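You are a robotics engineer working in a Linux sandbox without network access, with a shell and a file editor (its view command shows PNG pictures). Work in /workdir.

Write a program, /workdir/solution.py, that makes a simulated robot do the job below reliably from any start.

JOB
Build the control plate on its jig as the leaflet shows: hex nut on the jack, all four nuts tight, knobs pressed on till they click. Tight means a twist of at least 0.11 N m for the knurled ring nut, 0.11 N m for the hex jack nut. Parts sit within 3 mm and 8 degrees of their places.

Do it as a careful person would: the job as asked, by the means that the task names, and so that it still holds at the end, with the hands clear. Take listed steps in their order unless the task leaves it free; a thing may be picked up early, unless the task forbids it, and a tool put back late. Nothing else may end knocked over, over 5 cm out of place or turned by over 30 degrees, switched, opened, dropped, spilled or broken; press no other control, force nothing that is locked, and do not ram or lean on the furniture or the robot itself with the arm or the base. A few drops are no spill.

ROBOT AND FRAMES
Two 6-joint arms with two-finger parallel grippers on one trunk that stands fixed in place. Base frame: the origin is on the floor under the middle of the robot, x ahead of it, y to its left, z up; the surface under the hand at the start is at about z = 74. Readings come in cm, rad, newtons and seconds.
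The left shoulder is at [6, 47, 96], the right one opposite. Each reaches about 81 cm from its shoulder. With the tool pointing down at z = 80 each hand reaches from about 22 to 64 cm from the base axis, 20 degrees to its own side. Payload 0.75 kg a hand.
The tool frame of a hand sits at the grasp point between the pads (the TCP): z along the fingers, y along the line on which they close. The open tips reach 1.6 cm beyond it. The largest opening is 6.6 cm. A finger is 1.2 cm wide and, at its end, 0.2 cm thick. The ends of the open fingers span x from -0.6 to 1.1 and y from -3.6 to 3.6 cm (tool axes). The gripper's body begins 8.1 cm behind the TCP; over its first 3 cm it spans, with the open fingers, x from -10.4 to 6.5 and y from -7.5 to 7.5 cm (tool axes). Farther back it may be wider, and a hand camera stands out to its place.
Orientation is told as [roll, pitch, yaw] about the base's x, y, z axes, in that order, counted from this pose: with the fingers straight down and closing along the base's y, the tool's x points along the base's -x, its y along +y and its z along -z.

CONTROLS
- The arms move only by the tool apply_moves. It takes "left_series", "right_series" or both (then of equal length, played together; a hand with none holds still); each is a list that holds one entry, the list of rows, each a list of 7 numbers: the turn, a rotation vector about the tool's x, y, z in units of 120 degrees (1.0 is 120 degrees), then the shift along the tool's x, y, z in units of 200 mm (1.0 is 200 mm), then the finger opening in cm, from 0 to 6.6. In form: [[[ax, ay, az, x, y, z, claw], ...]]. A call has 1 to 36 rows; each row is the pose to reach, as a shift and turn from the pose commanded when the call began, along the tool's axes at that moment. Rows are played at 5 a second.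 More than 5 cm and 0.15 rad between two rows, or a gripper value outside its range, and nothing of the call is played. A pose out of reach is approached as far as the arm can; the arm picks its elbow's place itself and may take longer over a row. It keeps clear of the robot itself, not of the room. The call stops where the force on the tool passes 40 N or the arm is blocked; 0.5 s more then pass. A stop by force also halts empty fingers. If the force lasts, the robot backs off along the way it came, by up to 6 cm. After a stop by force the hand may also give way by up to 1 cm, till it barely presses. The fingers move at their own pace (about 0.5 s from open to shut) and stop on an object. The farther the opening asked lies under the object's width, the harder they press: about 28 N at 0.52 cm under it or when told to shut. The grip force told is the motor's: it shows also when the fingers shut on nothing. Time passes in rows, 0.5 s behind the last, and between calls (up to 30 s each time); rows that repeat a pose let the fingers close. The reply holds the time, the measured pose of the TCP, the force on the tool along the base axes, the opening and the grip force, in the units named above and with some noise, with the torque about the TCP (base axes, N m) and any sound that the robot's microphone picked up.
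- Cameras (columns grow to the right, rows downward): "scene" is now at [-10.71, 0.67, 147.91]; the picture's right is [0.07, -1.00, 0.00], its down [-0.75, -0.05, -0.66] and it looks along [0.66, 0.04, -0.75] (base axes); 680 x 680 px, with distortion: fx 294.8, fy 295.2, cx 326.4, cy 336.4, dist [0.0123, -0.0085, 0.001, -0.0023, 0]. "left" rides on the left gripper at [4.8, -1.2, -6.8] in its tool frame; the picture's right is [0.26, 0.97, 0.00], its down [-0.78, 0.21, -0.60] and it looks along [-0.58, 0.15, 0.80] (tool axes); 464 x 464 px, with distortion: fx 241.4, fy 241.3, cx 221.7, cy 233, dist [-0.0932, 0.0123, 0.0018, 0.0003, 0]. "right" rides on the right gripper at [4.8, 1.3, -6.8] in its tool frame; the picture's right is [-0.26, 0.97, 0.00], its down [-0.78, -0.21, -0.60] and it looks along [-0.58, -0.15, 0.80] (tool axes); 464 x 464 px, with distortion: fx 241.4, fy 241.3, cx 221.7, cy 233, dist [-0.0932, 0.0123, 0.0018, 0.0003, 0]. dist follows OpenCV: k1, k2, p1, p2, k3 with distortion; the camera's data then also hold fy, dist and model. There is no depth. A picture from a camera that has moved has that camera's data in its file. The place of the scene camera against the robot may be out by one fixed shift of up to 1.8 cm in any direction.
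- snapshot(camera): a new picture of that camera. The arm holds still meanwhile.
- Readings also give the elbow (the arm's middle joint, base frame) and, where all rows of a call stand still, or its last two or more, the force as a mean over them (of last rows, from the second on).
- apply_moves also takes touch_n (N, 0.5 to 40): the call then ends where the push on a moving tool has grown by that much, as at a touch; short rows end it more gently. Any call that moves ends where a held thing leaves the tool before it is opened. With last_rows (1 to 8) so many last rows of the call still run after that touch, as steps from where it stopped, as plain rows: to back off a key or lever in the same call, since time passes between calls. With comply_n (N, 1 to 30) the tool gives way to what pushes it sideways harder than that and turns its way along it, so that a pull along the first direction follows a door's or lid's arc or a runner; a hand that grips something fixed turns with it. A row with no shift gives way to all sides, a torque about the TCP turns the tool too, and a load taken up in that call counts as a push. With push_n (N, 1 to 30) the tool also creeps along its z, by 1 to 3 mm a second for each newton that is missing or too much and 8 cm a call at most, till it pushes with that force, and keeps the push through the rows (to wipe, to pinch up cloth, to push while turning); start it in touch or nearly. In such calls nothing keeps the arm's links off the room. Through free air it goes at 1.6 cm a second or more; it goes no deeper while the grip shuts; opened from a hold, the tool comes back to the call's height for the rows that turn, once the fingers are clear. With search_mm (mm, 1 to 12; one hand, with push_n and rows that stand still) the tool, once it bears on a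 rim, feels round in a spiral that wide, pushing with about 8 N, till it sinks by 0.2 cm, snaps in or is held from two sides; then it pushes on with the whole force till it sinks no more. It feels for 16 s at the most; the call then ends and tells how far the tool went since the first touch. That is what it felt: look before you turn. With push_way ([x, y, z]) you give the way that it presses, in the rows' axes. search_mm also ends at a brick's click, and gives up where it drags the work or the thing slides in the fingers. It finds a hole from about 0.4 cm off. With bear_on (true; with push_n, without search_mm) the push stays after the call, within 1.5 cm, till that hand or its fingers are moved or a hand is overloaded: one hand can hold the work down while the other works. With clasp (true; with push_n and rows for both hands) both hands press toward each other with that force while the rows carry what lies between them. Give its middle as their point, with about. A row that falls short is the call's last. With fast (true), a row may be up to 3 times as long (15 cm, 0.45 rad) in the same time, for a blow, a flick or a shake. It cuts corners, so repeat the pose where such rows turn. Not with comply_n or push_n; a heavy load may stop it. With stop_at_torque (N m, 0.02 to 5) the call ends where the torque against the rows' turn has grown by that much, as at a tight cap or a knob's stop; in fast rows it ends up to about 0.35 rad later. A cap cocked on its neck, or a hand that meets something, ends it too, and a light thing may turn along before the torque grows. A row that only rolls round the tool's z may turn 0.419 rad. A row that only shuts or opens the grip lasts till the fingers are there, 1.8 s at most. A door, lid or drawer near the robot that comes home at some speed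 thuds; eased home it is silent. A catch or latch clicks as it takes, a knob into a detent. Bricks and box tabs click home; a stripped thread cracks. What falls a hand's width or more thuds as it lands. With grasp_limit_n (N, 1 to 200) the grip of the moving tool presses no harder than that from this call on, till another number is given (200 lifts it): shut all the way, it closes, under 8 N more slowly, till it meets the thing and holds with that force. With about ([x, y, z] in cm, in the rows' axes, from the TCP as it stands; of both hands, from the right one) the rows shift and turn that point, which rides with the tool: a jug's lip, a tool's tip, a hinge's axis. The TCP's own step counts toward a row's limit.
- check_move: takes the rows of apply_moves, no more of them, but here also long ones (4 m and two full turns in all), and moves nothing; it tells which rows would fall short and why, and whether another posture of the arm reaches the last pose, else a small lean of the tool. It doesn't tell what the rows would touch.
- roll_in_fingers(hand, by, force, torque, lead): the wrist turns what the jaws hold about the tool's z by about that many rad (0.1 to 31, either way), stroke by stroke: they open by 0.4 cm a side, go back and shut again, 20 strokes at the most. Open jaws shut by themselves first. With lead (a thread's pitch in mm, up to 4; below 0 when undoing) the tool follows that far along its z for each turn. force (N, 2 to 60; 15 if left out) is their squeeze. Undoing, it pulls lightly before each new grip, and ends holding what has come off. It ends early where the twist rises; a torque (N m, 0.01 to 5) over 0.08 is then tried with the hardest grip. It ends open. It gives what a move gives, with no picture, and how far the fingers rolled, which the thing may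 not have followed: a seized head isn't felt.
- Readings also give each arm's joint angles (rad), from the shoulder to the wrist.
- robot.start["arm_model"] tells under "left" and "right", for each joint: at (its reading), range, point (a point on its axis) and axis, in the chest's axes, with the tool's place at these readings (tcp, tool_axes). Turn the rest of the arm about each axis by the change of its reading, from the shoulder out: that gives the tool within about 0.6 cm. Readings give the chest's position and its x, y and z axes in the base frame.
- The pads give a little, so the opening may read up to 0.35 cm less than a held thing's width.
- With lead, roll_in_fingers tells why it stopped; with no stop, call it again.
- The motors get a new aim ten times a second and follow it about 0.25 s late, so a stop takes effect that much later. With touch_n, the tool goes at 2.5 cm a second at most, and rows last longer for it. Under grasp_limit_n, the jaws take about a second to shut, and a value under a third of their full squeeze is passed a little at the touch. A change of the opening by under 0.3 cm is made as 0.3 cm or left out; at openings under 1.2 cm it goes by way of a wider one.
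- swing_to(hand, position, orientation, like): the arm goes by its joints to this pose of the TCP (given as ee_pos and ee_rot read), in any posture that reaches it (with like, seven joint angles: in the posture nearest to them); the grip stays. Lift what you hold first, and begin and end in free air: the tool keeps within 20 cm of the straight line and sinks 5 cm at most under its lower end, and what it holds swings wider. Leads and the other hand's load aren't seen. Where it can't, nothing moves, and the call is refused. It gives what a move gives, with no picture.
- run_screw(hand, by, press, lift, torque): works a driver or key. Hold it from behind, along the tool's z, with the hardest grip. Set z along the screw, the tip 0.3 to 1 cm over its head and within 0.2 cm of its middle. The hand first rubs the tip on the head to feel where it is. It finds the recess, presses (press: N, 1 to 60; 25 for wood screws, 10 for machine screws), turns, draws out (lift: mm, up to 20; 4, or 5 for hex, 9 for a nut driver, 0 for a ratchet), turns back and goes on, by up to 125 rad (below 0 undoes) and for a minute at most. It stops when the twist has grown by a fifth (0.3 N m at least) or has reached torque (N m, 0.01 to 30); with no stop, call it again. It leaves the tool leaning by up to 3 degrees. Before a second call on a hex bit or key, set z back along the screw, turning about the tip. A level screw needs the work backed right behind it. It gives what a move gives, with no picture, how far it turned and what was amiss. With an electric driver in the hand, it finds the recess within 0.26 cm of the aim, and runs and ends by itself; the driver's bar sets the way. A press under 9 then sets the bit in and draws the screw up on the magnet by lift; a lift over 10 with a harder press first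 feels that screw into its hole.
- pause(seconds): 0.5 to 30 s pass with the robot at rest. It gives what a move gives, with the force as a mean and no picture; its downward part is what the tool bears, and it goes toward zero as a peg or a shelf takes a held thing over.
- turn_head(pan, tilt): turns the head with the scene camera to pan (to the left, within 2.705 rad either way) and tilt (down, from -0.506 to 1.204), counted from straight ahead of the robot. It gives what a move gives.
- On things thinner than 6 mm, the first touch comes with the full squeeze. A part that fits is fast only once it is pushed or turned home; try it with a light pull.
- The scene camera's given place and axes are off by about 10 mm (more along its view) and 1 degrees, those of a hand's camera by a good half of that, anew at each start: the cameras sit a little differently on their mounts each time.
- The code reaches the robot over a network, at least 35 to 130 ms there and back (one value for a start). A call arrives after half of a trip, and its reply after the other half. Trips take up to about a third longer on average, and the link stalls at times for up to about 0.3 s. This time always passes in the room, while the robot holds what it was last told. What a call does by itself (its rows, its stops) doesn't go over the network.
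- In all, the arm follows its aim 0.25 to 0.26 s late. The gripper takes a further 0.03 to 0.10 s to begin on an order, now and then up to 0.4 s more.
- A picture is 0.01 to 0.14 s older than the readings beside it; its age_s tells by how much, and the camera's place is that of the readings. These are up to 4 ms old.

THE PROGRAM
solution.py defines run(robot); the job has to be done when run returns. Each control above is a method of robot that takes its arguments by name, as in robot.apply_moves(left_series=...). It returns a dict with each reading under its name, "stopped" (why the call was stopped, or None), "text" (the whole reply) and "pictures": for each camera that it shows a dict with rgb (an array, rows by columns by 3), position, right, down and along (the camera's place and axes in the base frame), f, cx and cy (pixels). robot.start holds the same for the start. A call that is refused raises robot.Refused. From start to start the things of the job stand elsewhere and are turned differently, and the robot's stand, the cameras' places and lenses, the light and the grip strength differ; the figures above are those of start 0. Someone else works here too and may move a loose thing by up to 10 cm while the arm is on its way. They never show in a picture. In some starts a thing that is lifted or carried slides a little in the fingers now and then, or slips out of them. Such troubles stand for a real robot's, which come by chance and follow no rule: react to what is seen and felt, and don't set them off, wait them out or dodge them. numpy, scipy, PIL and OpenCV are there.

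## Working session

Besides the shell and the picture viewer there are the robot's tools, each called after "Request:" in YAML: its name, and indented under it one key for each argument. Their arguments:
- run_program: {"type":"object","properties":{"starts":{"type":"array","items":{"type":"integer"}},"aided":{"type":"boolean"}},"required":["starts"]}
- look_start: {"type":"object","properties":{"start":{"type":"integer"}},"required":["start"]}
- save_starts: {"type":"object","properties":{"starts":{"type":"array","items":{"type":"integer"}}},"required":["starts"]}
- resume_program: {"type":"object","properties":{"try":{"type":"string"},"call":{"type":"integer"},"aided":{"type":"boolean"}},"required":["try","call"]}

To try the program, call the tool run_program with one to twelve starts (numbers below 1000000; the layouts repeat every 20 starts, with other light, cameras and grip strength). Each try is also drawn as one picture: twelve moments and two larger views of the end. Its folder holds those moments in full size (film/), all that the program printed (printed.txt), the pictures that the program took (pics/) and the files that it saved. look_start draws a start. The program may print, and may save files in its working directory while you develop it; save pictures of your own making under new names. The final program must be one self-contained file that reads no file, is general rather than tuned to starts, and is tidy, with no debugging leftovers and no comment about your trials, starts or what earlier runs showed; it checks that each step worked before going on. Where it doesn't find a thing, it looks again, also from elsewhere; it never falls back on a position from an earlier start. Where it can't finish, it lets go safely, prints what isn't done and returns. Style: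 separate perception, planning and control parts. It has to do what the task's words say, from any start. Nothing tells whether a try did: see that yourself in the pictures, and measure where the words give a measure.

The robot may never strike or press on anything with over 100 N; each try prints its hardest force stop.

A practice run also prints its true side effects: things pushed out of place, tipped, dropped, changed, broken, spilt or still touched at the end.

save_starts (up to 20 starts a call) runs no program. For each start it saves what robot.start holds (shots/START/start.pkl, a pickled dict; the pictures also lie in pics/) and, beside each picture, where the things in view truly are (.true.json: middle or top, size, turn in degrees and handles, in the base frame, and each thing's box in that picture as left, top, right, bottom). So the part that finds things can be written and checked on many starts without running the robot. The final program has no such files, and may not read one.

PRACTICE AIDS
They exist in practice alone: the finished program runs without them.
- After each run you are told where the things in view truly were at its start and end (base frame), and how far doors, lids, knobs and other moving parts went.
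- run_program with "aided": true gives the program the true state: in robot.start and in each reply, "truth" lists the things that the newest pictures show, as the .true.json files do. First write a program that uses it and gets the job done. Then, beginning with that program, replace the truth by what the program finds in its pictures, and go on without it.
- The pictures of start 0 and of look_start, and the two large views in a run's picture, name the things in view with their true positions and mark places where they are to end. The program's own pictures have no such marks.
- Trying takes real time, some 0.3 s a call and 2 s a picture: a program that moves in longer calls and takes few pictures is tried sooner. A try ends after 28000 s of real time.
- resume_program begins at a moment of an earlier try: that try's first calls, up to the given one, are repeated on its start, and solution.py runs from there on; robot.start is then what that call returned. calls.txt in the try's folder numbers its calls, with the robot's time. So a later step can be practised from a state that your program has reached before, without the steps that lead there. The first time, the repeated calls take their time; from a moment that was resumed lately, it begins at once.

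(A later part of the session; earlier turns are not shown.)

View /workdir/v/m1.png

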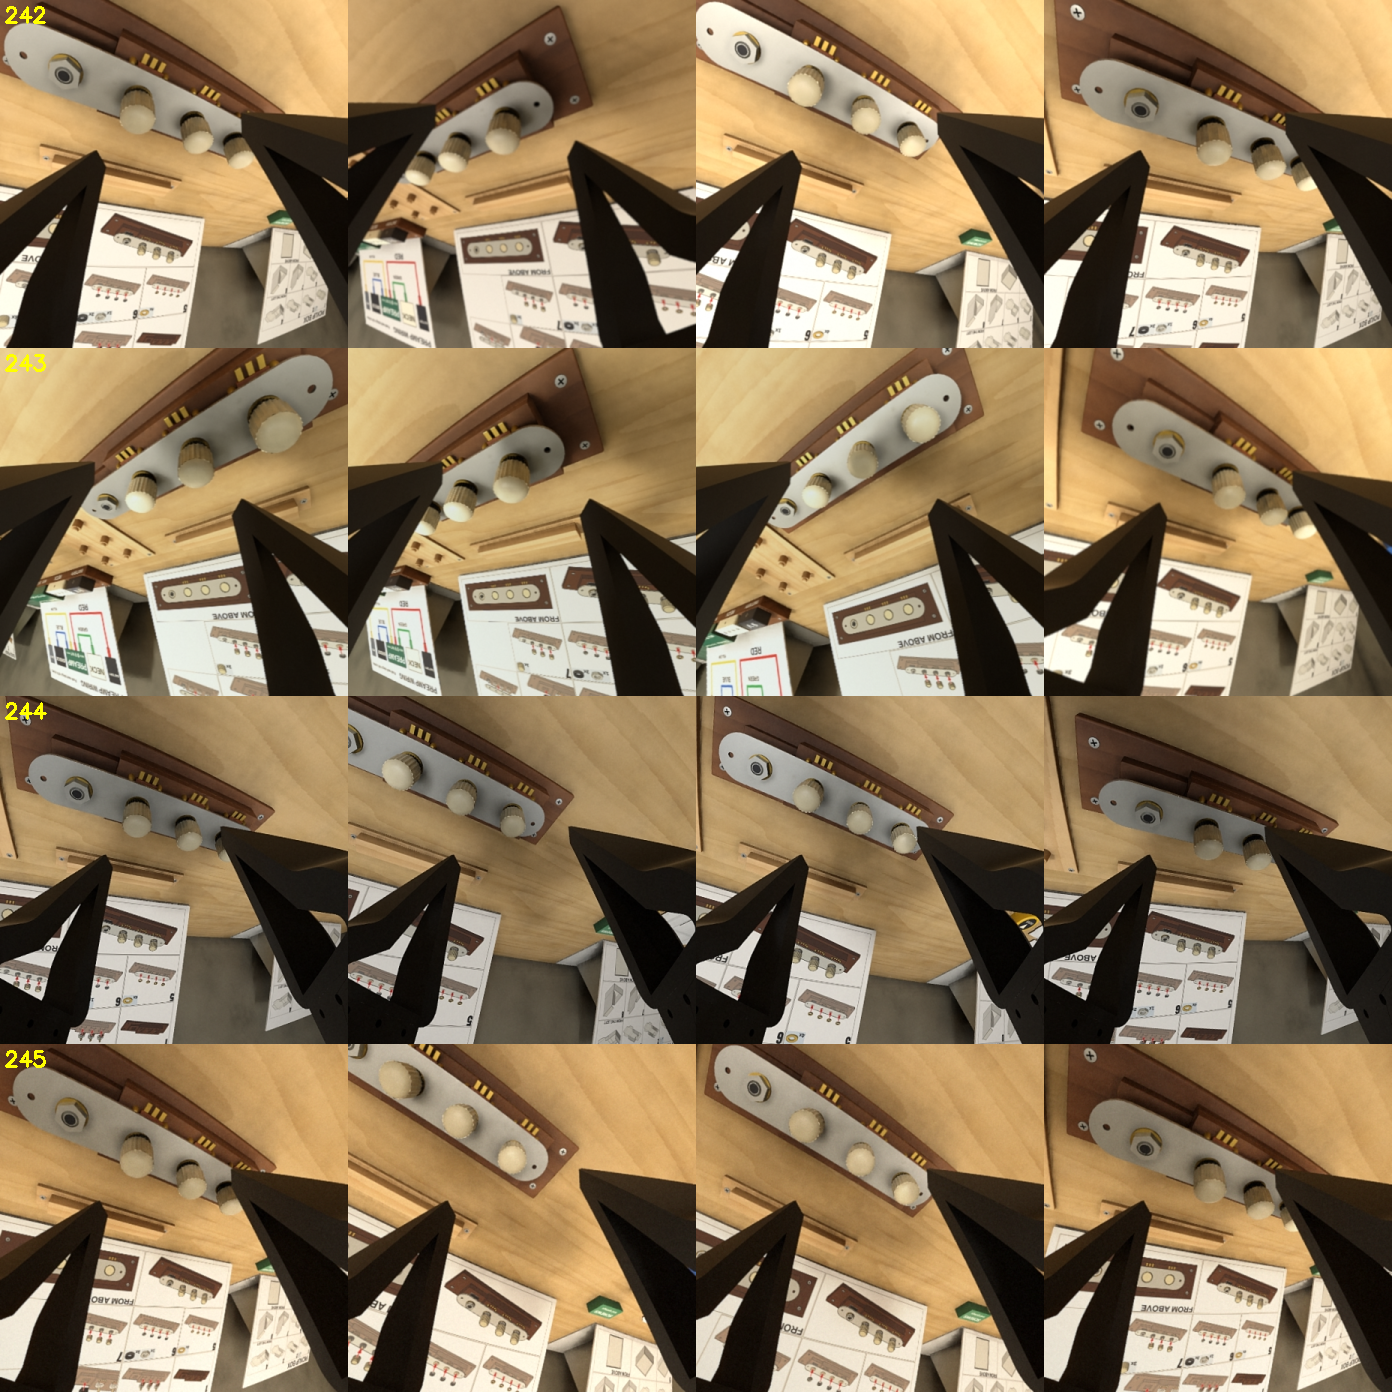

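View /workdir/v/m2.png

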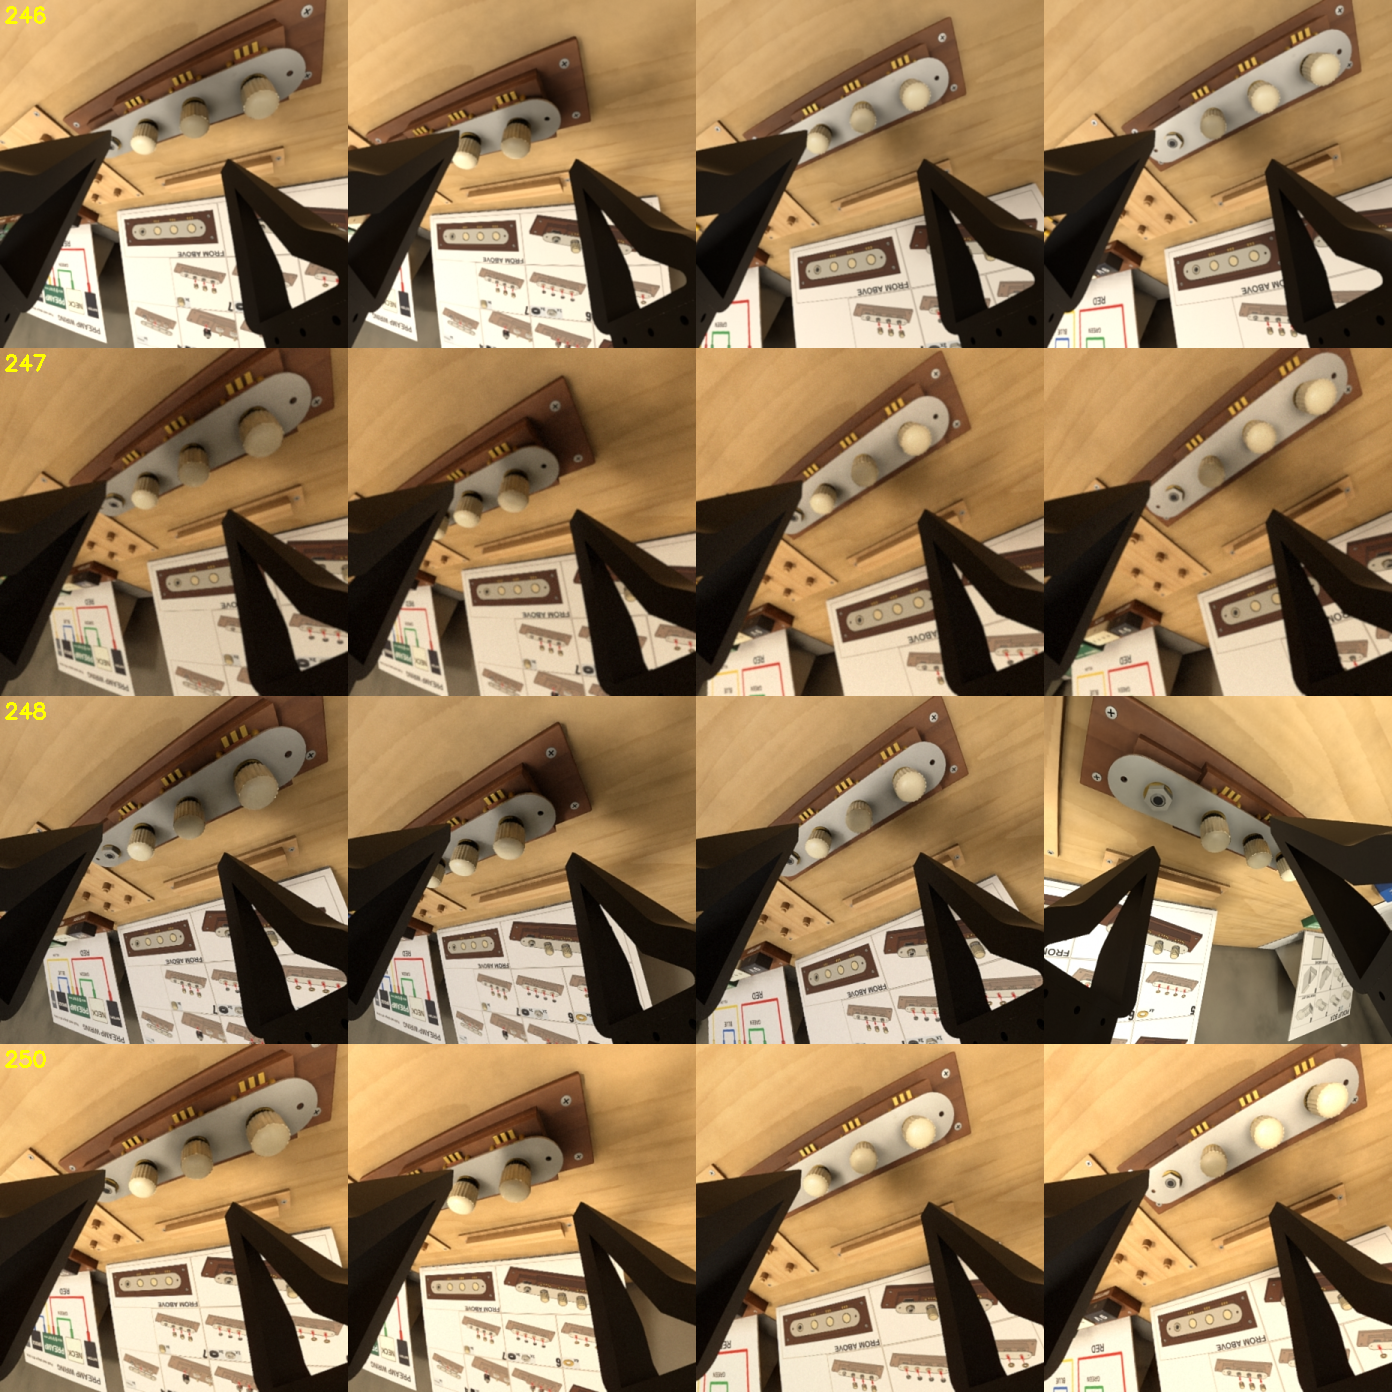

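View /workdir/v/m3.png

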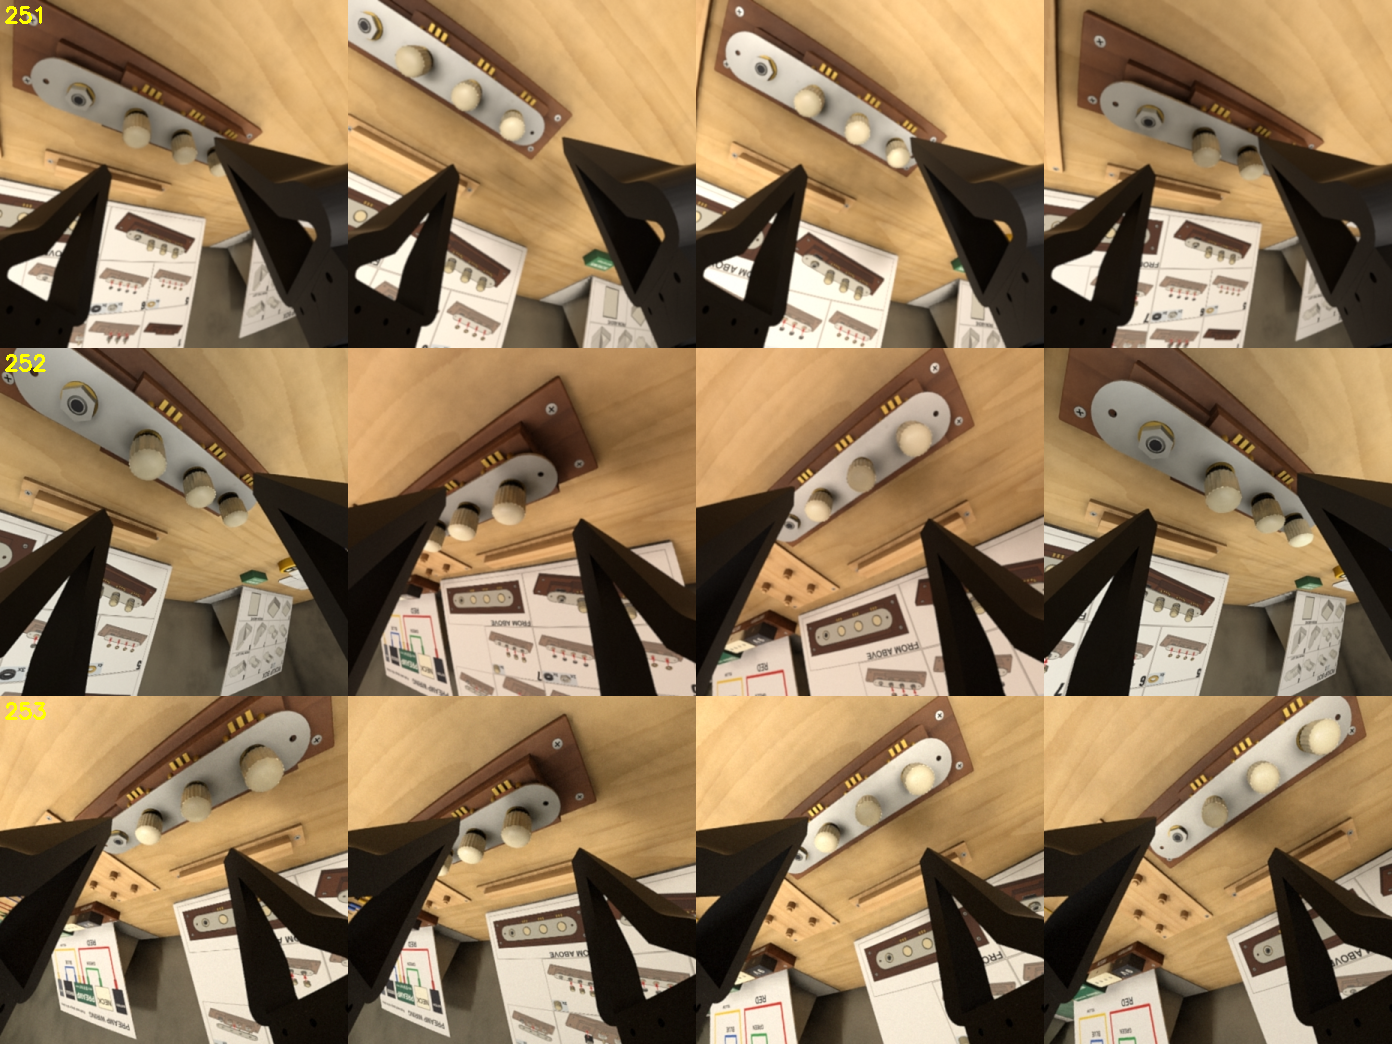

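```bash
cd /workdir && grep -n "find_fallen\|odd_places" -r src | head; cat dev/harness.py; ls runs/058_start249 | head -30; cat runs/058_start249/printed.txt; ls runs/058_start249/pics | awk -F_ '$1>1000' | tr '\n' ' '
```

```text
src/6_see.py:155:        found = find_fallen(views, kind, point, known)
src/4_find.py:308:def odd_places(views, kind, centre, reach, bodies):
src/4_find.py:340:def find_fallen(views, kind, point, bodies):
src/8_job.py:422:            for point in odd_places(views, kind, np.array([*spot[:2], 0.0]), 13, FIXTURES + self.bench.bodies()):
import pickle, os, time, glob
import numpy as np
import core
from core import *
class Counted:
    """counts calls, keeps truth"""
    def __init__(s,robot): s.r=robot; s.start=robot.start; s.Refused=robot.Refused; s.truth=robot.start.get('truth'); s.last=None
    def __getattr__(s,n):
        if n.startswith('__') or n=='r': raise AttributeError(n)
        f=getattr(s.r,n)
        def g(**k):
            core.CALLS[0]+=1
            r=f(**k)
            if 'truth' in r: s.truth=r['truth']
            s.last=r
            return r
        return g
    def __reduce__(s): return (int,())
def begin(robot):
    core.LOG[0]=open('log.txt','w')
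    return Counted(robot)
def save(name,state):
    pickle.dump((core.CALLS[0],state),open(f'ck_{name}.pkl','wb')); note('CHECKPOINT',name); print('ck',name,core.CALLS[0])
def load(path):
    n,state=pickle.load(open(path,'rb')); core.CALLS[0]=n
    for a in getattr(getattr(state,'hands',None),'arms',[]):
        a.linkage.__dict__.pop('reach',None); a.__dict__.setdefault('preload',0.0); a.lag=np.clip(a.lag,LAG-LAG_RANGE,LAG+LAG_RANGE)
    if hasattr(state,'fastened'): state.__dict__.setdefault('hidden',set())
    return state
def truth_parts(truth,origin):
    out=[]
    if isinstance(truth,dict): truth=truth['things']
    for t in truth:
        c=np.array(t['centre'])-origin; yaw=deg(t['yaw']+90)
        k={'control pot':POT,'jack socket':JACK,'bare control plate':PLATE,'brass washer':WASHER,'knurled ring nut':RING_NUT,'hex jack nut':HEX_NUT,'cream dome knob':KNOB}.get(t['name'])
        if k is None: continue
        c[2]-=k.height/2
        if k is POT: c[:2]+=0.65*np.array([np.cos(yaw),np.sin(yaw)])
        if k in (POT,JACK,KNOB) and c[2]<0.3: c[2]=0
        out.append((k,upright(c,yaw)))
    return out
def overlay(view,items,scale=2,centre=None,half=None):
    im=cv2.resize(view.rgb[...,::-1],None,fx=scale,fy=scale,interpolation=cv2.INTER_CUBIC)
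    for shape,T,col in items:
        idx=view.visible(shape,T)
        if len(idx)==0: continue
        for p in view.pixels(carry(T,shape.points[idx])):
            cv2.circle(im,tuple(np.round(((p+.5)*scale-.5)*16).astype(int)),12,col,-1,cv2.LINE_AA,4)
    if centre is not None:
        c=(view.pixels(np.array(centre,float))*scale).astype(int); h=int(half*scale)
        im=cv2.copyMakeBorder(im,h,h,h,h,0); c=np.clip(c,0,464*scale); im=im[c[1]:c[1]+2*h,c[0]:c[0]+2*h]
    return im
calls.txt
film
film.png
pics
printed.txt
solution.py
Going on after a mishap: the washer is no longer where it was.
Going on after a mishap: the arm was stopped.
Going on after a mishap: the arm was stopped.
Going on after a mishap: the washer is no longer where it was.
Going on after a mishap: the washer is no longer where it was.
Going on after a mishap: the washer is no longer where it was.
Going on after a mishap: the washer is no longer where it was.
Going on after a mishap: no washer is to be found.
Going on after a mishap: no washer is to be found.
Stopped: the washer keeps going wrong.
Not done: the washer on post 1 is not in place.
Not done: the ring nut on post 3 is not in place.
Not done: the ring nut on post 1 is not in place.
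Not done: the hex nut on post 4 is not in place.
Not done: the knob on post 1 is not in place.
Not done: the knob on post 2 is not in place.
Not done: the knob on post 3 is not in place.
1002_right.json 1002_right.png 1004_right.json 1004_right.png 1007_right.json 1007_right.png 1009_right.json 1009_right.png 1011_right.json 1011_right.png 1014_right.json 1014_right.png 1016_right.json 1016_right.png 1018_right.json 1018_right.png 1021_right.json 1021_right.png 1023_right.json 1023_right.png 1026_right.json 1026_right.png 1029_right.json 1029_right.png 1033_left.json 1033_left.png 1035_left.json 1035_left.png 1038_left.json 1038_left.png 1040_left.json 1040_left.png 1042_left.json 1042_left.png 1045_left.json 1045_left.png 1047_left.json 1047_left.png 1049_left.json 1049_left.png 1052_left.json 1052_left.png 1054_left.json 1054_left.png 1056_left.json 1056_left.png 1059_left.json 1059_left.png 1061_left.json 1061_left.png 1063_left.json 1063_left.png 1066_left.json 1066_left.png 1068_left.json 1068_left.png 1071_left.json 1071_left.png 1074_left.json 1074_left.png 1076_left.json 1076_left.png 1078_left.json 1078_left.png 1081_left.json 1081_left.png 1083_left.json 1083_left.png 1085_left.json 1085_left.png 1088_left.json 1088_left.png 1090_left.json 1090_left.png 1092_left.json 1092_left.png 1095_left.json 1095_left.png 1097_left.json 1097_left.png 1103_left.json 1103_left.png 1105_left.json 1105_left.png 1108_left.json 1108_left.png 1110_left.json 1110_left.png 1115_left.json 1115_left.png 1117_left.json 1117_left.png 1121_left.json 1121_left.png 1123_left.json 1123_left.png 1128_left.json 1128_left.png 1130_left.json 1130_left.png 1133_left.json 1133_left.png 1135_left.json 1135_left.png 1141_left.json 1141_left.png 1143_left.json 1143_left.png 1146_left.json 1146_left.png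 1148_left.json 1148_left.png 1158_left.json 1158_left.png 1160_left.json 1160_left.png 1163_left.json 1163_left.png 1165_left.json 1165_left.png 1167_left.json 1167_left.png 1170_left.json 1170_left.png 1172_left.json 1172_left.png 1175_left.json 1175_left.png 1178_left.json 1178_left.png 1180_left.json 1180_left.png 1182_left.json 1182_left.png 1185_left.json 1185_left.png 1189_right.json 1189_right.png 1191_right.json 1191_right.png 1195_left.json 1195_left.png 1197_left.json 1197_left.png 1199_left.json 1199_left.png 1201_left.json 1201_left.png 1205_right.json 1205_right.png 1207_right.json 1207_right.png 1211_left.json 1211_left.png 1213_left.json 1213_left.png 1216_left.json 1216_left.png 1218_left.json 1218_left.png 1220_left.json 1220_left.png 1223_left.json 1223_left.png 1227_right.json 1227_right.png 1230_right.json 1230_right.png 1233_right.json 1233_right.png 1235_right.json 1235_right.png 1237_right.json 1237_right.png 1240_right.json 1240_right.png 1244_left.json 1244_left.png 1246_left.json 1246_left.png 1249_left.json 1249_left.png 1251_left.json 1251_left.png 1253_left.json 1253_left.png 1256_left.json 1256_left.png 1260_right.json 1260_right.png 1262_right.json 1262_right.png 1265_right.json 1265_right.png 1267_right.json 1267_right.png 1269_right.json 1269_right.png 1272_right.json 1272_right.png 1274_right.json 1274_right.png 1276_right.json 1276_right.png 1279_right.json 1279_right.png 1281_right.json 1281_right.png 1283_right.json 1283_right.png 1286_right.json 1286_right.png 1289_right.json 1289_right.png 1291_right.json 1291_right.png 1294_right.json 1294_right.png 1296_right.json 1296_right.png 1298_right.json 1298_right.png 1301_right.json 1301_right.png 1303_right.json 1303_right.png 1305_right.json 1305_right.png 1308_right.json 1308_right.png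 1310_right.json 1310_right.png 1312_right.json 1312_right.png 1315_right.json 1315_right.png 1319_left.json 1319_left.png 1321_left.json 1321_left.png 1324_left.json 1324_left.png 1326_left.json 1326_left.png 1328_left.json 1328_left.png 1331_left.json 1331_left.png 1333_left.json 1333_left.png 1335_left.json 1335_left.png 1338_left.json 1338_left.png 1340_left.json 1340_left.png 1342_left.json 1342_left.png 1345_left.json 1345_left.png 1347_left.json 1347_left.png 1349_left.json 1349_left.png 1353_left.json 1353_left.png 1355_left.json 1355_left.png 1357_left.json 1357_left.png 1360_left.json 1360_left.png 1362_left.json 1362_left.png 1364_left.json 1364_left.png 1367_left.json 1367_left.png 1369_left.json 1369_left.png 1371_left.json 1371_left.png 1374_left.json 1374_left.png 1376_left.json 1376_left.png 1378_left.json 1378_left.png 1381_left.json 1381_left.png 1383_left.json 1383_left.png 1385_left.json 1385_left.png 1388_left.json 1388_left.png 1390_left.json 1390_left.png 1392_left.json 1392_left.png 1395_left.json 1395_left.png 1399_right.json 1399_right.png 1401_right.json 1401_right.png 1404_right.json 1404_right.png 1406_right.json 1406_right.png 1408_right.json 1408_right.png 1411_right.json 1411_right.png 1413_right.json 1413_right.png 1415_right.json 1415_right.png 1419_right.json 1419_right.png 1421_right.json 1421_right.png 1423_right.json 1423_right.png 1426_right.json 1426_right.png 1428_right.json 1428_right.png 1430_right.json 1430_right.png 1433_right.json 1433_right.png 1435_right.json 1435_right.png 1437_right.json 1437_right.png 1440_right.json 1440_right.png 1442_right.json 1442_right.png 1444_right.json 1444_right.png 1447_right.json 1447_right.png 1449_right.json 1449_right.png 1451_right.json 1451_right.png 1454_right.json 1454_right.png 1458_left.json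 1458_left.png 1460_left.json 1460_left.png 1465_left.json 1465_left.png 1467_left.json 1467_left.png 1471_right.json 1471_right.png 1473_right.json 1473_right.png 1477_left.json 1477_left.png 1479_left.json 1479_left.png 1481_left.json 1481_left.png 1483_left.json 1483_left.png 1488_right.json 1488_right.png 1490_right.json 1490_right.png 1494_left.json 1494_left.png 1496_left.json 1496_left.png 1499_left.json 1499_left.png 1501_left.json 1501_left.png 1503_left.json 1503_left.png 1506_left.json 1506_left.png 1510_right.json 1510_right.png 1512_right.json 1512_right.png 1515_right.json 1515_right.png 1517_right.json 1517_right.png 1519_right.json 1519_right.png 1522_right.json 1522_right.png 1526_left.json 1526_left.png 1528_left.json 1528_left.png 1531_left.json 1531_left.png 1533_left.json 1533_left.png 1535_left.json 1535_left.png 1538_left.json 1538_left.png 1542_right.json 1542_right.png 1544_right.json 1544_right.png 1547_right.json 1547_right.png 1549_right.json 1549_right.png 1551_right.json 1551_right.png 1554_right.json 1554_right.png 1556_right.json 1556_right.png 1559_right.json 1559_right.png 1562_right.json 1562_right.png 1564_right.json 1564_right.png 1566_right.json 1566_right.png 1569_right.json 1569_right.png 1571_right.json 1571_right.png 1573_right.json 1573_right.png 1576_right.json 1576_right.png 1578_right.json 1578_right.png 1580_right.json 1580_right.png 1583_right.json 1583_right.png 1585_right.json 1585_right.png 1587_right.json 1587_right.png 1590_right.json 1590_right.png 1592_right.json 1592_right.png 1594_right.json 1594_right.png 1597_right.json 1597_right.png 1601_left.json 1601_left.png 1603_left.json 1603_left.png 1606_left.json 1606_left.png 1608_left.json 1608_left.png 1610_left.json 1610_left.png 1613_left.json 1613_left.png 1615_left.json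 1615_left.png 1617_left.json 1617_left.png 1620_left.json 1620_left.png 1622_left.json 1622_left.png 1624_left.json 1624_left.png 1627_left.json 1627_left.png 1629_left.json 1629_left.png 1631_left.json 1631_left.png 1635_left.json 1635_left.png 1637_left.json 1637_left.png 1639_left.json 1639_left.png 1642_left.json 1642_left.png 1644_left.json 1644_left.png 1646_left.json 1646_left.png 1649_left.json 1649_left.png 1651_left.json 1651_left.png 1653_left.json 1653_left.png 1656_left.json 1656_left.png 1658_left.json 1658_left.png 1660_left.json 1660_left.png 1663_left.json 1663_left.png 1665_left.json 1665_left.png 1667_left.json 1667_left.png 1670_left.json 1670_left.png 1672_left.json 1672_left.png 1674_left.json 1674_left.png 1677_left.json 1677_left.png 1679_left.json 1679_left.png 1681_left.json 1681_left.png 1684_left.json 1684_left.png 1688_right.json 1688_right.png 1690_right.json 1690_right.png 1693_right.json 1693_right.png 1695_right.json 1695_right.png 1697_right.json 1697_right.png 1700_right.json 1700_right.png 1702_right.json 1702_right.png 1704_right.json 1704_right.png 1707_right.json 1707_right.png 1710_right.json 1710_right.png 1712_right.json 1712_right.png 1715_right.json 1715_right.png 1717_right.json 1717_right.png 1719_right.json 1719_right.png 1722_right.json 1722_right.png 1724_right.json 1724_right.png 1726_right.json 1726_right.png 1729_right.json 1729_right.png 1731_right.json 1731_right.png 1733_right.json 1733_right.png 1736_right.json 1736_right.png 1738_right.json 1738_right.png 1740_right.json 1740_right.png 1743_right.json 1743_right.png 1747_left.json 1747_left.png 1749_left.json 1749_left.png 1754_left.json 1754_left.png 1756_left.json 1756_left.png 
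```

```bash
cd /workdir && ls src && cat src/6*.py
```

```text
0_dev.py
1_geometry.py
2_models.py
3_view.py
4_find.py
5_arm.py
6_see.py
7_plan.py
8_job.py


# ============================================================ perception: the arms' true places, and what lies where

def sight_fingers(arm, view):
    """Refine the camera's mount from the outline of the fingers."""
    cal = arm.cal
    ends = Shape([Solid(carry(T, shape.solids[0].corners), step=0.12)
                  for shape, T in fingers_at(np.eye(4), view.opening)])
    view.T, view.screens = cal.mount.copy(), []
    front = np.vstack([np.einsum("nkj,nj->nk", s.normals, view.eye - s.points) > 0 for s in ends.solids])
    keep = (front[:, 0] != front[:, 1]) & (ends.points[:, 2] > -1.8)
    spread = cal.spread[12:, 12:] + cal.SIGHTING
    starts = [np.eye(4)]
    if spread[:3, :3].trace() > 0.2 ** 2:
        sight, index = unit(TIP - view.eye), np.flatnonzero(keep)
        starts = []
        for depth in (-0.9, -0.45, 0, 0.45, 0.9):
            T = pose(sight * depth)
            shift, _ = best_shift(view, *view.trace(ends, T, index)[1:], 40)
            tip = carry(T, TIP)
            starts.append(shifted(T, view.eye + view.rays(view.pixels(tip) + shift)[0] * norm(tip - view.eye) - tip))
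    fit = max((fit_shape([view], ends, np.eye(4), spread, view.eye, reaches=WIDE, start=T, keep=keep) for T in starts),
              key=lambda f: f.score)
    if fit.score > 0.6:
        cal.learn_mount(inverse(fit.T) @ view.T, fit.information / 4)
    arm.locate(view)


def sight_station(arm, view, others=()):
    """Refine the calibration from the jig and the peg board, if the view shows them."""
    cal = arm.cal
    index = view.visible(STATION, np.eye(4), others)
    if len(index) < 60:
        return
    pivot = STATION.points[index].mean(0)
    doubt = cal.doubt(view.q, pivot)
    points, _, normals, _ = view.trace(STATION, np.eye(4), index)
    J = view.leverage(points, normals, pivot)
    blur = np.sqrt(np.percentile(((J @ doubt) * J).sum(1), 80))
    start = None
    if blur > 1.5:
        sight = unit(pivot - view.eye)
        roll = 2.5 * np.sqrt(sight @ doubt[3:, 3:] @ sight)
        rolls = np.linspace(-roll, roll, 2 * int(roll / 0.03) + 1) if roll > 0.03 else (0,)
        start = swing_onto(view, STATION, np.eye(4), min(3 * blur, 50), rolls, others)
    reaches = (6, 5, 4) + WIDE if blur > 3 else WIDE if blur > 0.7 else FINE
    fit = fit_shape([view], STATION, np.eye(4), doubt * 2, pivot, others, reaches, start)
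    if fit.score > 0.55 and fit.amount > 40:
        # Undo the pull of the prior, so that the filter does not count it twice.
        step = untwist(fit.T, pivot)
        information = fit.information / 4
        step += np.linalg.solve(fit.information + 1e-3 * np.eye(6), np.linalg.solve(doubt * 2, step))
        cal.learn_camera(view.q, inverse(twist(step, pivot)) @ view.T, information, pivot)
        arm.locate(view)
        view.placed = True
    note('station', arm.side, blur, fit.score, fit.amount, untwist(fit.T, pivot))


def sight_held(view, kind, grip, others):
    """The pose in the tool frame of a part that is held, where it was or where it has slid to, and its score."""
    frame, down = np.kron(np.eye(2), view.tool[:3, :3]), -view.tool[2, :3]

    def fit(handicap, spread, drop=0.0, x=0.0, pitch=0.0):
        part = Part(kind, view.tool @ twist(np.r_[down * drop + X_AXIS * x, 0, pitch, 0], TIP) @ grip)
        part = refit(view, part, frame @ np.diag(np.square(spread)) @ frame.T, others)
        return part.score - handicap, part

    slid, swung = (0.08, 0.05, 0.2, 0.02, 0.03, 0.08), (0.3, 0.05, 0.2, 0.03, 0.15, 0.08)
    drops, doubt = np.arange(0, kind.slide, 0.35), 0.09 if kind in TALL_PARTS else 0.04
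    fits = [fit(0, (0.06, 0.04, 0.03, 0.015, 0.02, 0.03))]
    fits += [fit(handicap, spread, drop) for handicap, spread in ((0.03, slid), (doubt, swung)) for drop in drops]
    if max(part.score for _, part in fits) < 0.55:
        fits += [fit(doubt, swung, *guess)
                 for guess in itertools.product(drops[::2], (-0.6, -0.3, 0, 0.3, 0.6), (-0.4, 0, 0.4))]
    _, best = max(fits, key=lambda fit: fit[0])
    note('held', kind.name, fits[0][1].score, best.score, untwist(inverse(grip) @ inverse(view.tool) @ best.T, np.zeros(3)))
    SHOW(view, [best], 'held')
    return inverse(view.tool) @ best.T, best.score


SEATED, ASKEW, MISSING, HIDDEN = "seated", "askew", "missing", "hidden"
MOST_YAW = deg(6.5)


def sits_nearly(step, part):
    return norm(part.T[:2, 3] - (0, step.y)) < 0.5 and tilt_of(part.T) < deg(20)


def sits_right(step, part):
    x, y, z = part.T[:3, 3] - step.pose(step.rest)[:3, 3]
    yaw = abs(wrap(yaw_of(part.T), 2 * np.pi if part.kind is POT else np.pi)) * (part.kind in (POT, JACK, PLATE))
    return np.hypot(x, y) < 0.25 and z < step.slack and tilt_of(part.T) < step.tilt and yaw < MOST_YAW


def sight_step(colours, step, expected, others, closely):
    """What a view tells of a step's part on the jig, and the part as it is seen."""
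    view, kind = colours.view, step.kind
    share, area = colours.vouch(expected, others)
    if area < 0.3:
        return HIDDEN, expected
    if not closely:
        return SEATED if share > 0.35 else MISSING, expected
    lifts = (0, step.release + 0.15 - step.rest) if kind in (PLATE, WASHER) else (0,)
    starts = [step.pose(step.rest + lift, yaw_of(expected.T) * (kind is HEX_NUT)) for lift in lifts]
    starts += [expected.T] * (not np.allclose(expected.T, starts[0]))
    spread = loose(0.06, 0.08, 0.03, 0.12) if kind in (POT, JACK) else loose(0.08, 0.15, 0.05, 0.08)
    swing = {POT: 0.3, JACK: 0.15, HEX_NUT: 0.54}.get(kind, 0)
    part = max((refit(view, Part(kind, T), spread, others, swing=swing) for T in starts), key=lambda part: part.score)
    share = max(share, colours.vouch(part, others)[0])
    verdict = MISSING if share < 0.45 else SEATED if sits_right(step, part) and part.score > kind.outline else ASKEW
    note('sight', kind.name, step.y, verdict, share, area, part.score, part.T[:3, 3], np.degrees(tilt_of(part.T)), np.degrees(yaw_of(part.T)))
    SHOW(view, [part], 'sight')
    return verdict, part


class Bench:
    """What is known to lie where."""

    def __init__(self):
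        self.loose, self.built = [], {}     # parts on the bench; parts on the jig by their steps

    def all(self, kind):
        return [part for part in self.loose if part.kind is kind]

    def near(self, kind, point):
        return [part for part in self.all(kind) if norm(part.middle - point) < 2]

    def bodies(self, *without):
        return [part.body for part in [*self.built.values(), *self.loose] if part not in without]

    def take_in(self, view, kinds, centre, reach):
        """Bring the loose parts of some kinds up to date from a view round a place."""
        sought = [part for part in self.loose if part.kind in kinds and not part.fallen]
        known = FIXTURES + self.bodies(*sought)
        if PLATE in kinds:
            found = find_plate(view, centre, reach, known)
        else:
            found = find_parts(view, kinds, centre, reach, known)
        for old in sought:
            distance = norm(old.middle - view.eye)
            rivals = [new for new in found if norm(new.middle - old.middle) < 1.4 or new.kind is PLATE]
            if rivals and old.distance and distance > 1.4 * old.distance:
                found = [new for new in found if new not in rivals]
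            elif rivals or distance < 24 and norm((old.middle - centre)[:2]) < reach / 2:
                self.loose.remove(old)
        self.loose += found
        note('found', centre, [(p.kind.name, p.T[:3, 3].round(1).tolist(), round(np.degrees(yaw_of(p.T))), round(np.degrees(tilt_of(p.T))), round(float(p.score), 2)) for p in found])
        SHOW(view, found, 'found', False)

    def take_in_fallen(self, views, kind, point):
        """Bring the loose part at a point up to date from several views; gives it, if it is there."""
        sought = self.near(kind, point)
        known = FIXTURES + self.bodies(*sought)
        found = find_fallen(views, kind, point, known)
        self.loose = [part for part in self.loose if part not in sought or not (found or part.fallen)]
        self.loose += [found] if found else []
        return found
```

```bash
cd /workdir && sed -n 330,480p src/8_job.py; sed -n 1,90p src/3_view.py; cat runs/058_start249/pics/1090_left.json
```

```text
                passes += 1
            else:
                misses += 1
            self.arm.ease_off(nut.kind.grip_width + SPREAD_TO_TURN)
            if passes == 2:
                return True
            self.look_at_nut(nut)
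        return False

    def screw_down(self, nut):
        """Run a nut down stroke by stroke until it is seated, and tighten it."""
        self.choose(self.nearest_arm(nut.middle))
        limit, seen_at, stops = nut.turned + 60, nut.turned, 0
        while nut.turned < limit and stops < 7:
            stopped = self.turn_nut(nut, *self.take_nut(nut), fast=True, stop_at_torque=SEATING_TORQUE)
            self.arm.ease_off(nut.kind.grip_width + SPREAD_TO_TURN)
            stops += bool(stopped)
            if stopped or nut.turned > seen_at + 9:
                self.look_at_nut(nut)
                seen_at = nut.turned
            if stopped and nut.T[2, 3] < NUT_SEAT + 0.22 and self.tighten(nut):
                self.rise(2.6)
                return
        raise Trouble(f"the {nut.kind.name} does not get tight")


# ============================================================ the job

BENCH_SPOTS = [(-9, 22), (9, 24), (12, 8), (-9, 6), (-9, -10), (10, -8)]
BOARD_SPOTS, JIG_SPOTS = [(0, -18), (8, -18)], [(0, -4.2), (0, 4.2)]
MOST_TROUBLES, MOST_TASKS = 10, 120
MISHAPS = (Trouble, ValueError)             # the latter from a fit that comes to nothing


class Job:
    """Builds the control plate, always doing the first thing that is wanting."""

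    def __init__(self, robot):
        self.robot, self.bench = robot, Bench()
        self.hands = Hands(robot, self.bench)
        self.steps = [step for stage in STAGES for step in stage]
        self.askew = collections.Counter()      # how often a part on the jig has been seen to sit badly
        self.troubles = collections.Counter()   # how often a step has gone wrong
        self.fastened = set()                   # tight nuts, and knobs that have clicked
        self.hidden = set()                     # what the last close look has failed to show

    def set_up(self):
        hands = self.hands
        for arm in hands.arms:
            arm.swing(arm.cal.joints(hands.waiting_place(arm)))
        station = find_station(View(self.robot.start["pictures"]["scene"]))
        for pan in (0, 0.35, -0.35):
            if station is None:
                self.robot.turn_head(pan=pan, tilt=0.9)
                station = find_station(View(self.robot.snapshot(camera="scene")["pictures"]["scene"]))
        if station is None:
            raise Trouble("the jig is not to be seen")
        base = inverse(station)
        for arm in hands.arms:
            arm.cal.base = base
            hands.calibrate(arm)
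            base = arm.cal.base
            if not self.bench.all(PLATE):
                self.survey(PLATE_STAND, (PLATE,), 14, arm=arm)
            for x, y in BENCH_SPOTS:
                if (y > 0) == (arm.side == "left"):
                    self.survey((x, y), TALL_PARTS, 19, arm=arm)
        for spot in BOARD_SPOTS:
            self.survey(spot, RINGS, 8, arm=arm)
        self.steps = plan_order(hands.arms)

    # ---- looking for parts

    def survey(self, spot, kinds, distance, roll=0.0, arm=None):
        point, distance = np.array([*spot[:2], 0.0]), max(distance, 13 * (PLATE in kinds))
        view = self.hands.look_at(arm or self.hands.nearest_arm(point), point, distance, roll)
        self.bench.take_in(view, kinds, point, 1.1 * distance + 1)
        return view

    def scrutinise(self, kind, point):
        """Look at a point from three sides for a small part, whichever way up it lies."""
        views = [self.hands.look_at(self.hands.nearest_arm(point), point, 6, roll) for roll in (0, 2.1, -2.1)]
        return self.bench.take_in_fallen(views, kind, point)

    def retrieve(self, kind, spot):
        """Look for a part that was lost near a spot."""
        known, views = len(self.bench.all(kind)), []
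        for distance, roll in ((9, 0.0), (13, 1.6), (13, -1.6)):
            views.append(self.survey(spot, (kind,), distance, roll))
            if len(self.bench.all(kind)) > known:
                return
        if kind is not PLATE:
            for point in odd_places(views, kind, np.array([*spot[:2], 0.0]), 13, FIXTURES + self.bench.bodies()):
                if self.scrutinise(kind, point):
                    return

    def search(self, kind):
        """Look over the bench, quickly and then thoroughly, until a loose part of a kind is known."""
        spots = BOARD_SPOTS * (kind in RINGS) + [PLATE_STAND] * (kind is PLATE) + BENCH_SPOTS
        kinds = next(kinds for kinds in (RINGS, TALL_PARTS, (PLATE,)) if kind in kinds)
        for spot in spots:
            if not self.bench.all(kind):
                self.survey(spot, kinds, 8 if kind in RINGS else 19)
        for spot in JIG_SPOTS + spots:
            if not self.bench.all(kind):
                self.retrieve(kind, spot)
        return self.bench.all(kind)

    def note_down(self, part):
        """Remember a part that was set aside, looking for it if it is not seen there."""
        view = self.hands.look(part)
        z = PLATE_STAND[2] if part.kind is PLATE else PEG_TOP * any(norm(part.T[:3, 3] - peg) < 0.8 for peg in PEGS)
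        expected = Part(part.kind, upright([*part.T[:2, 3], z], yaw_of(part.T)))
        seen = refit(view, expected, loose(0.2, 0.01, 0.002, 0.08), FIXTURES + self.bench.bodies(), shift=8)
        note('put', part.kind.name, seen.score, seen.T[:3, 3])
        SHOW(view, [seen], 'put')
        if seen.score > part.kind.outline:
            self.bench.loose.append(seen)
        else:
            self.retrieve(part.kind, part.middle)

    # ---- checking the work

    def sight(self, colours, step, closely, yaw=0.0):
        part = self.bench.built.get(step)
        expected = part or Part(step.kind, step.pose(step.rest, yaw))
        under_a_nut = step.kind is WASHER and self.uppermost(step) is not step
        return sight_step(colours, step, expected, FIXTURES + self.bench.bodies(part), closely and not under_a_nut)

    def record(self, step, verdict, seen):
        """Take in what was seen of a step's part."""
        built = self.bench.built
        if verdict == MISSING:
            built.pop(step, None)
            self.fastened.discard(step)
        elif verdict != HIDDEN:
            part = built.setdefault(step, seen)
            exact = verdict == ASKEW or step.kind in NUTS + (KNOB,)
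            part.T = seen.T if exact else step.pose(step.rest)
            self.bench.loose = [other for other in self.bench.loose
                                if other.kind is not step.kind or norm(other.middle - part.middle) > 1]
        self.askew[step] = self.askew[step] + 1 if verdict == ASKEW else 0

    def inspect(self, step):
        """Look closely, from up to three sides, whether a step's part sits in its place."""
        point, sightings = step.pose(step.rest)[:3, 3], {}
        arm, was_built = self.hands.nearest_arm(point), step in self.bench.built
        for roll, tilt in ((0, 0), (0.9, 0.2), (-0.9, -0.2)):
            view = self.hands.look_at(arm, point, 5, roll, deg(18), tilt)
            verdict, seen = self.sight(Colours(view, []), step, True)
            again, sightings[verdict] = verdict in sightings, seen

# ============================================================ perception: fitting shapes to a picture

class View:
    """One picture with its camera."""

    def __init__(self, picture):
        self.rgb = picture["rgb"]
        self.focal = np.array([picture["f"], picture.get("fy", picture["f"])])
        self.centre = np.array([picture["cx"], picture["cy"]])
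        self.lens = np.array(picture.get("dist", np.zeros(5)), float)
        axes = np.c_[picture["right"], picture["down"], picture["along"]]
        self.told = pose(picture["position"], Rotation.from_matrix(axes).as_matrix())
        self.T = self.told.copy()
        self.size = np.array(self.rgb.shape[1::-1])
        self.placed = False             # whether the station has confirmed the camera's pose
        self.screens = []               # (shape, pose) of what may stand in front of anything
        self.soft = cv2.GaussianBlur(self.rgb.astype(np.float32), (0, 0), 0.7)
        self.image = self.soft @ np.float32([[0.33, 1, 0], [0.34, -1, 0.8], [0.33, 0, -0.8]])
        light = self.image[..., 0]
        self.light = cv2.GaussianBlur(light, (0, 0), 2) + 0.25 * np.percentile(light, 70)
        self.slopes = [cv2.Sobel(self.image, -1, *d) / 8 / self.light[..., None] for d in ((1, 0), (0, 1))]

    @property
    def eye(self):
        return self.T[:3, 3]

    def pixels(self, points):
        local = (points - self.eye) @ self.T[:3, :3]
        p = local[..., :2] / np.maximum(local[..., 2:], 0.1)
        r2 = np.minimum((p * p).sum(-1, keepdims=True), 6)
        k1, k2, p1, p2, k3 = self.lens
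        bent = p * (1 + r2 * (k1 + r2 * (k2 + r2 * k3)))
        bent += 2 * p[..., :1] * p[..., 1:] * [p1, p2] + (r2 + 2 * p * p) * [p2, p1]
        return bent * self.focal + self.centre

    def rays(self, pixels):
        seen = (np.asarray(pixels, float) - self.centre) / self.focal
        p = cv2.undistortPointsIter(seen.reshape(-1, 1, 2), np.eye(3), self.lens, None, None, (3, 30, 1e-7))[:, 0]
        return unit(np.c_[p, np.ones(len(p))] @ self.T[:3, :3].T)

    def ground(self, pixels, z):
        rays = self.rays(pixels)
        return self.eye + rays * (z - self.eye[2]) / np.minimum(rays[:, 2:], -1e-3)

    def read(self, image, pixels):
        grid = pixels.reshape(len(pixels), -1, 2).astype(np.float32)
        values = cv2.remap(image, grid, None, cv2.INTER_LINEAR, borderMode=cv2.BORDER_REPLICATE)
        return values.reshape(pixels.shape[:-1] + image.shape[2:])

    def sees(self, points, others=(), margin=0.06):
        """Which points lie in the picture with nothing in front of them."""
        pixels = self.pixels(points)
        free = ((pixels > 4) & (pixels < self.size - 5)).all(1)
        for group, slack in ((self.screens, margin), (others, -0.004)):
            for shape, T in group:
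                if free.any():
                    back = inverse(T)
                    free[free] = ~shape.hides(carry(back, self.eye), carry(back, points[free]), slack)
        return free

    def visible(self, shape, T, others=()):
        index = shape.shows(carry(inverse(T), self.eye))
        return index[self.sees(carry(T, shape.points[index]), others)]

    def trace(self, shape, T, index):
        """Place, pixel, normal in the picture and weight of the given edge samples."""
        points = carry(T, shape.points[index])
        pixels = self.pixels(points)
        run = (self.pixels(points + 0.1 * shape.spans[index] @ T[:3, :3].T) - pixels) * 10
        return points, pixels, unit(run[:, ::-1] * [-1, 1]), np.minimum(norm(run, axis=1) / 2.5, 1)

    def crispness(self, pixels, normals):
        """How clearly an edge runs across the normals at these pixels, from -1 to 1."""
        gx, gy = (self.read(slope, pixels) for slope in self.slopes)
        nx, ny = normals[..., :1], normals[..., 1:]
        across, along = norm(gx * nx + gy * ny, axis=-1), norm(gy * nx - gx * ny, axis=-1)
        return (across - along) / (across + along + 0.05)

    def nearest_edges(self, pixels, normals, reach):
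        """Offset along each normal to the most likely edge, and the trust in it from 0 to 1."""
        span = max(2, np.ceil(2 * reach)) + 1
        t = np.arange(-span, span + 0.01, 0.5)
        line = pixels[:, None] + t[:, None] * normals[:, None]
        side = (normals[:, ::-1] * [-1, 1])[:, None]
        profile = sum(self.read(self.image, line + k * side) for k in (-1, 0, 1)) / 3
        slope = norm(profile[:, 2:] - profile[:, :-2], axis=2)
        before, here, after = slope[:, :-2], slope[:, 1:-1], slope[:, 2:]
        peak = (here > before) & (here >= after)
        offset = t[2:-2] + peak * 0.25 * (before - after) / np.minimum(before - 2 * here + after, -1e-6)
{"position": [54.76, 41.58, 90.43], "right": [-0.1822, 0.9827, -0.0334], "down": [0.7764, 0.1647, 0.6085], "along": [0.6034, 0.0849, -0.793], "f": 241.4, "cx": 221.7, "cy": 233.0, "fy": 241.3, "dist": [-0.0932, 0.0123, 0.0018, 0.0003, 0], "model": "radial", "age_s": 0.032}
```

```bash
cd /workdir && python3 - <<'E'
import cv2,numpy as np
ns=[1078,1081,1083,1085,1088,1090,1092,1095,1097,1103,1105,1108,1110,1115,1117,1121,1123,1128,1130,1133]
ims=[]
for n in ns:
    im=cv2.resize(cv2.imread(f'runs/058_start249/pics/{n}_left.png'),(280,280),interpolation=cv2.INTER_AREA); cv2.putText(im,str(n),(4,22),0,.7,(0,255,255),2); ims.append(im)
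cv2.imwrite('v/m.png',np.vstack([np.hstack(ims[i:i+5]) for i in range(0,20,5)]))
E
```

```text
(no output)
```

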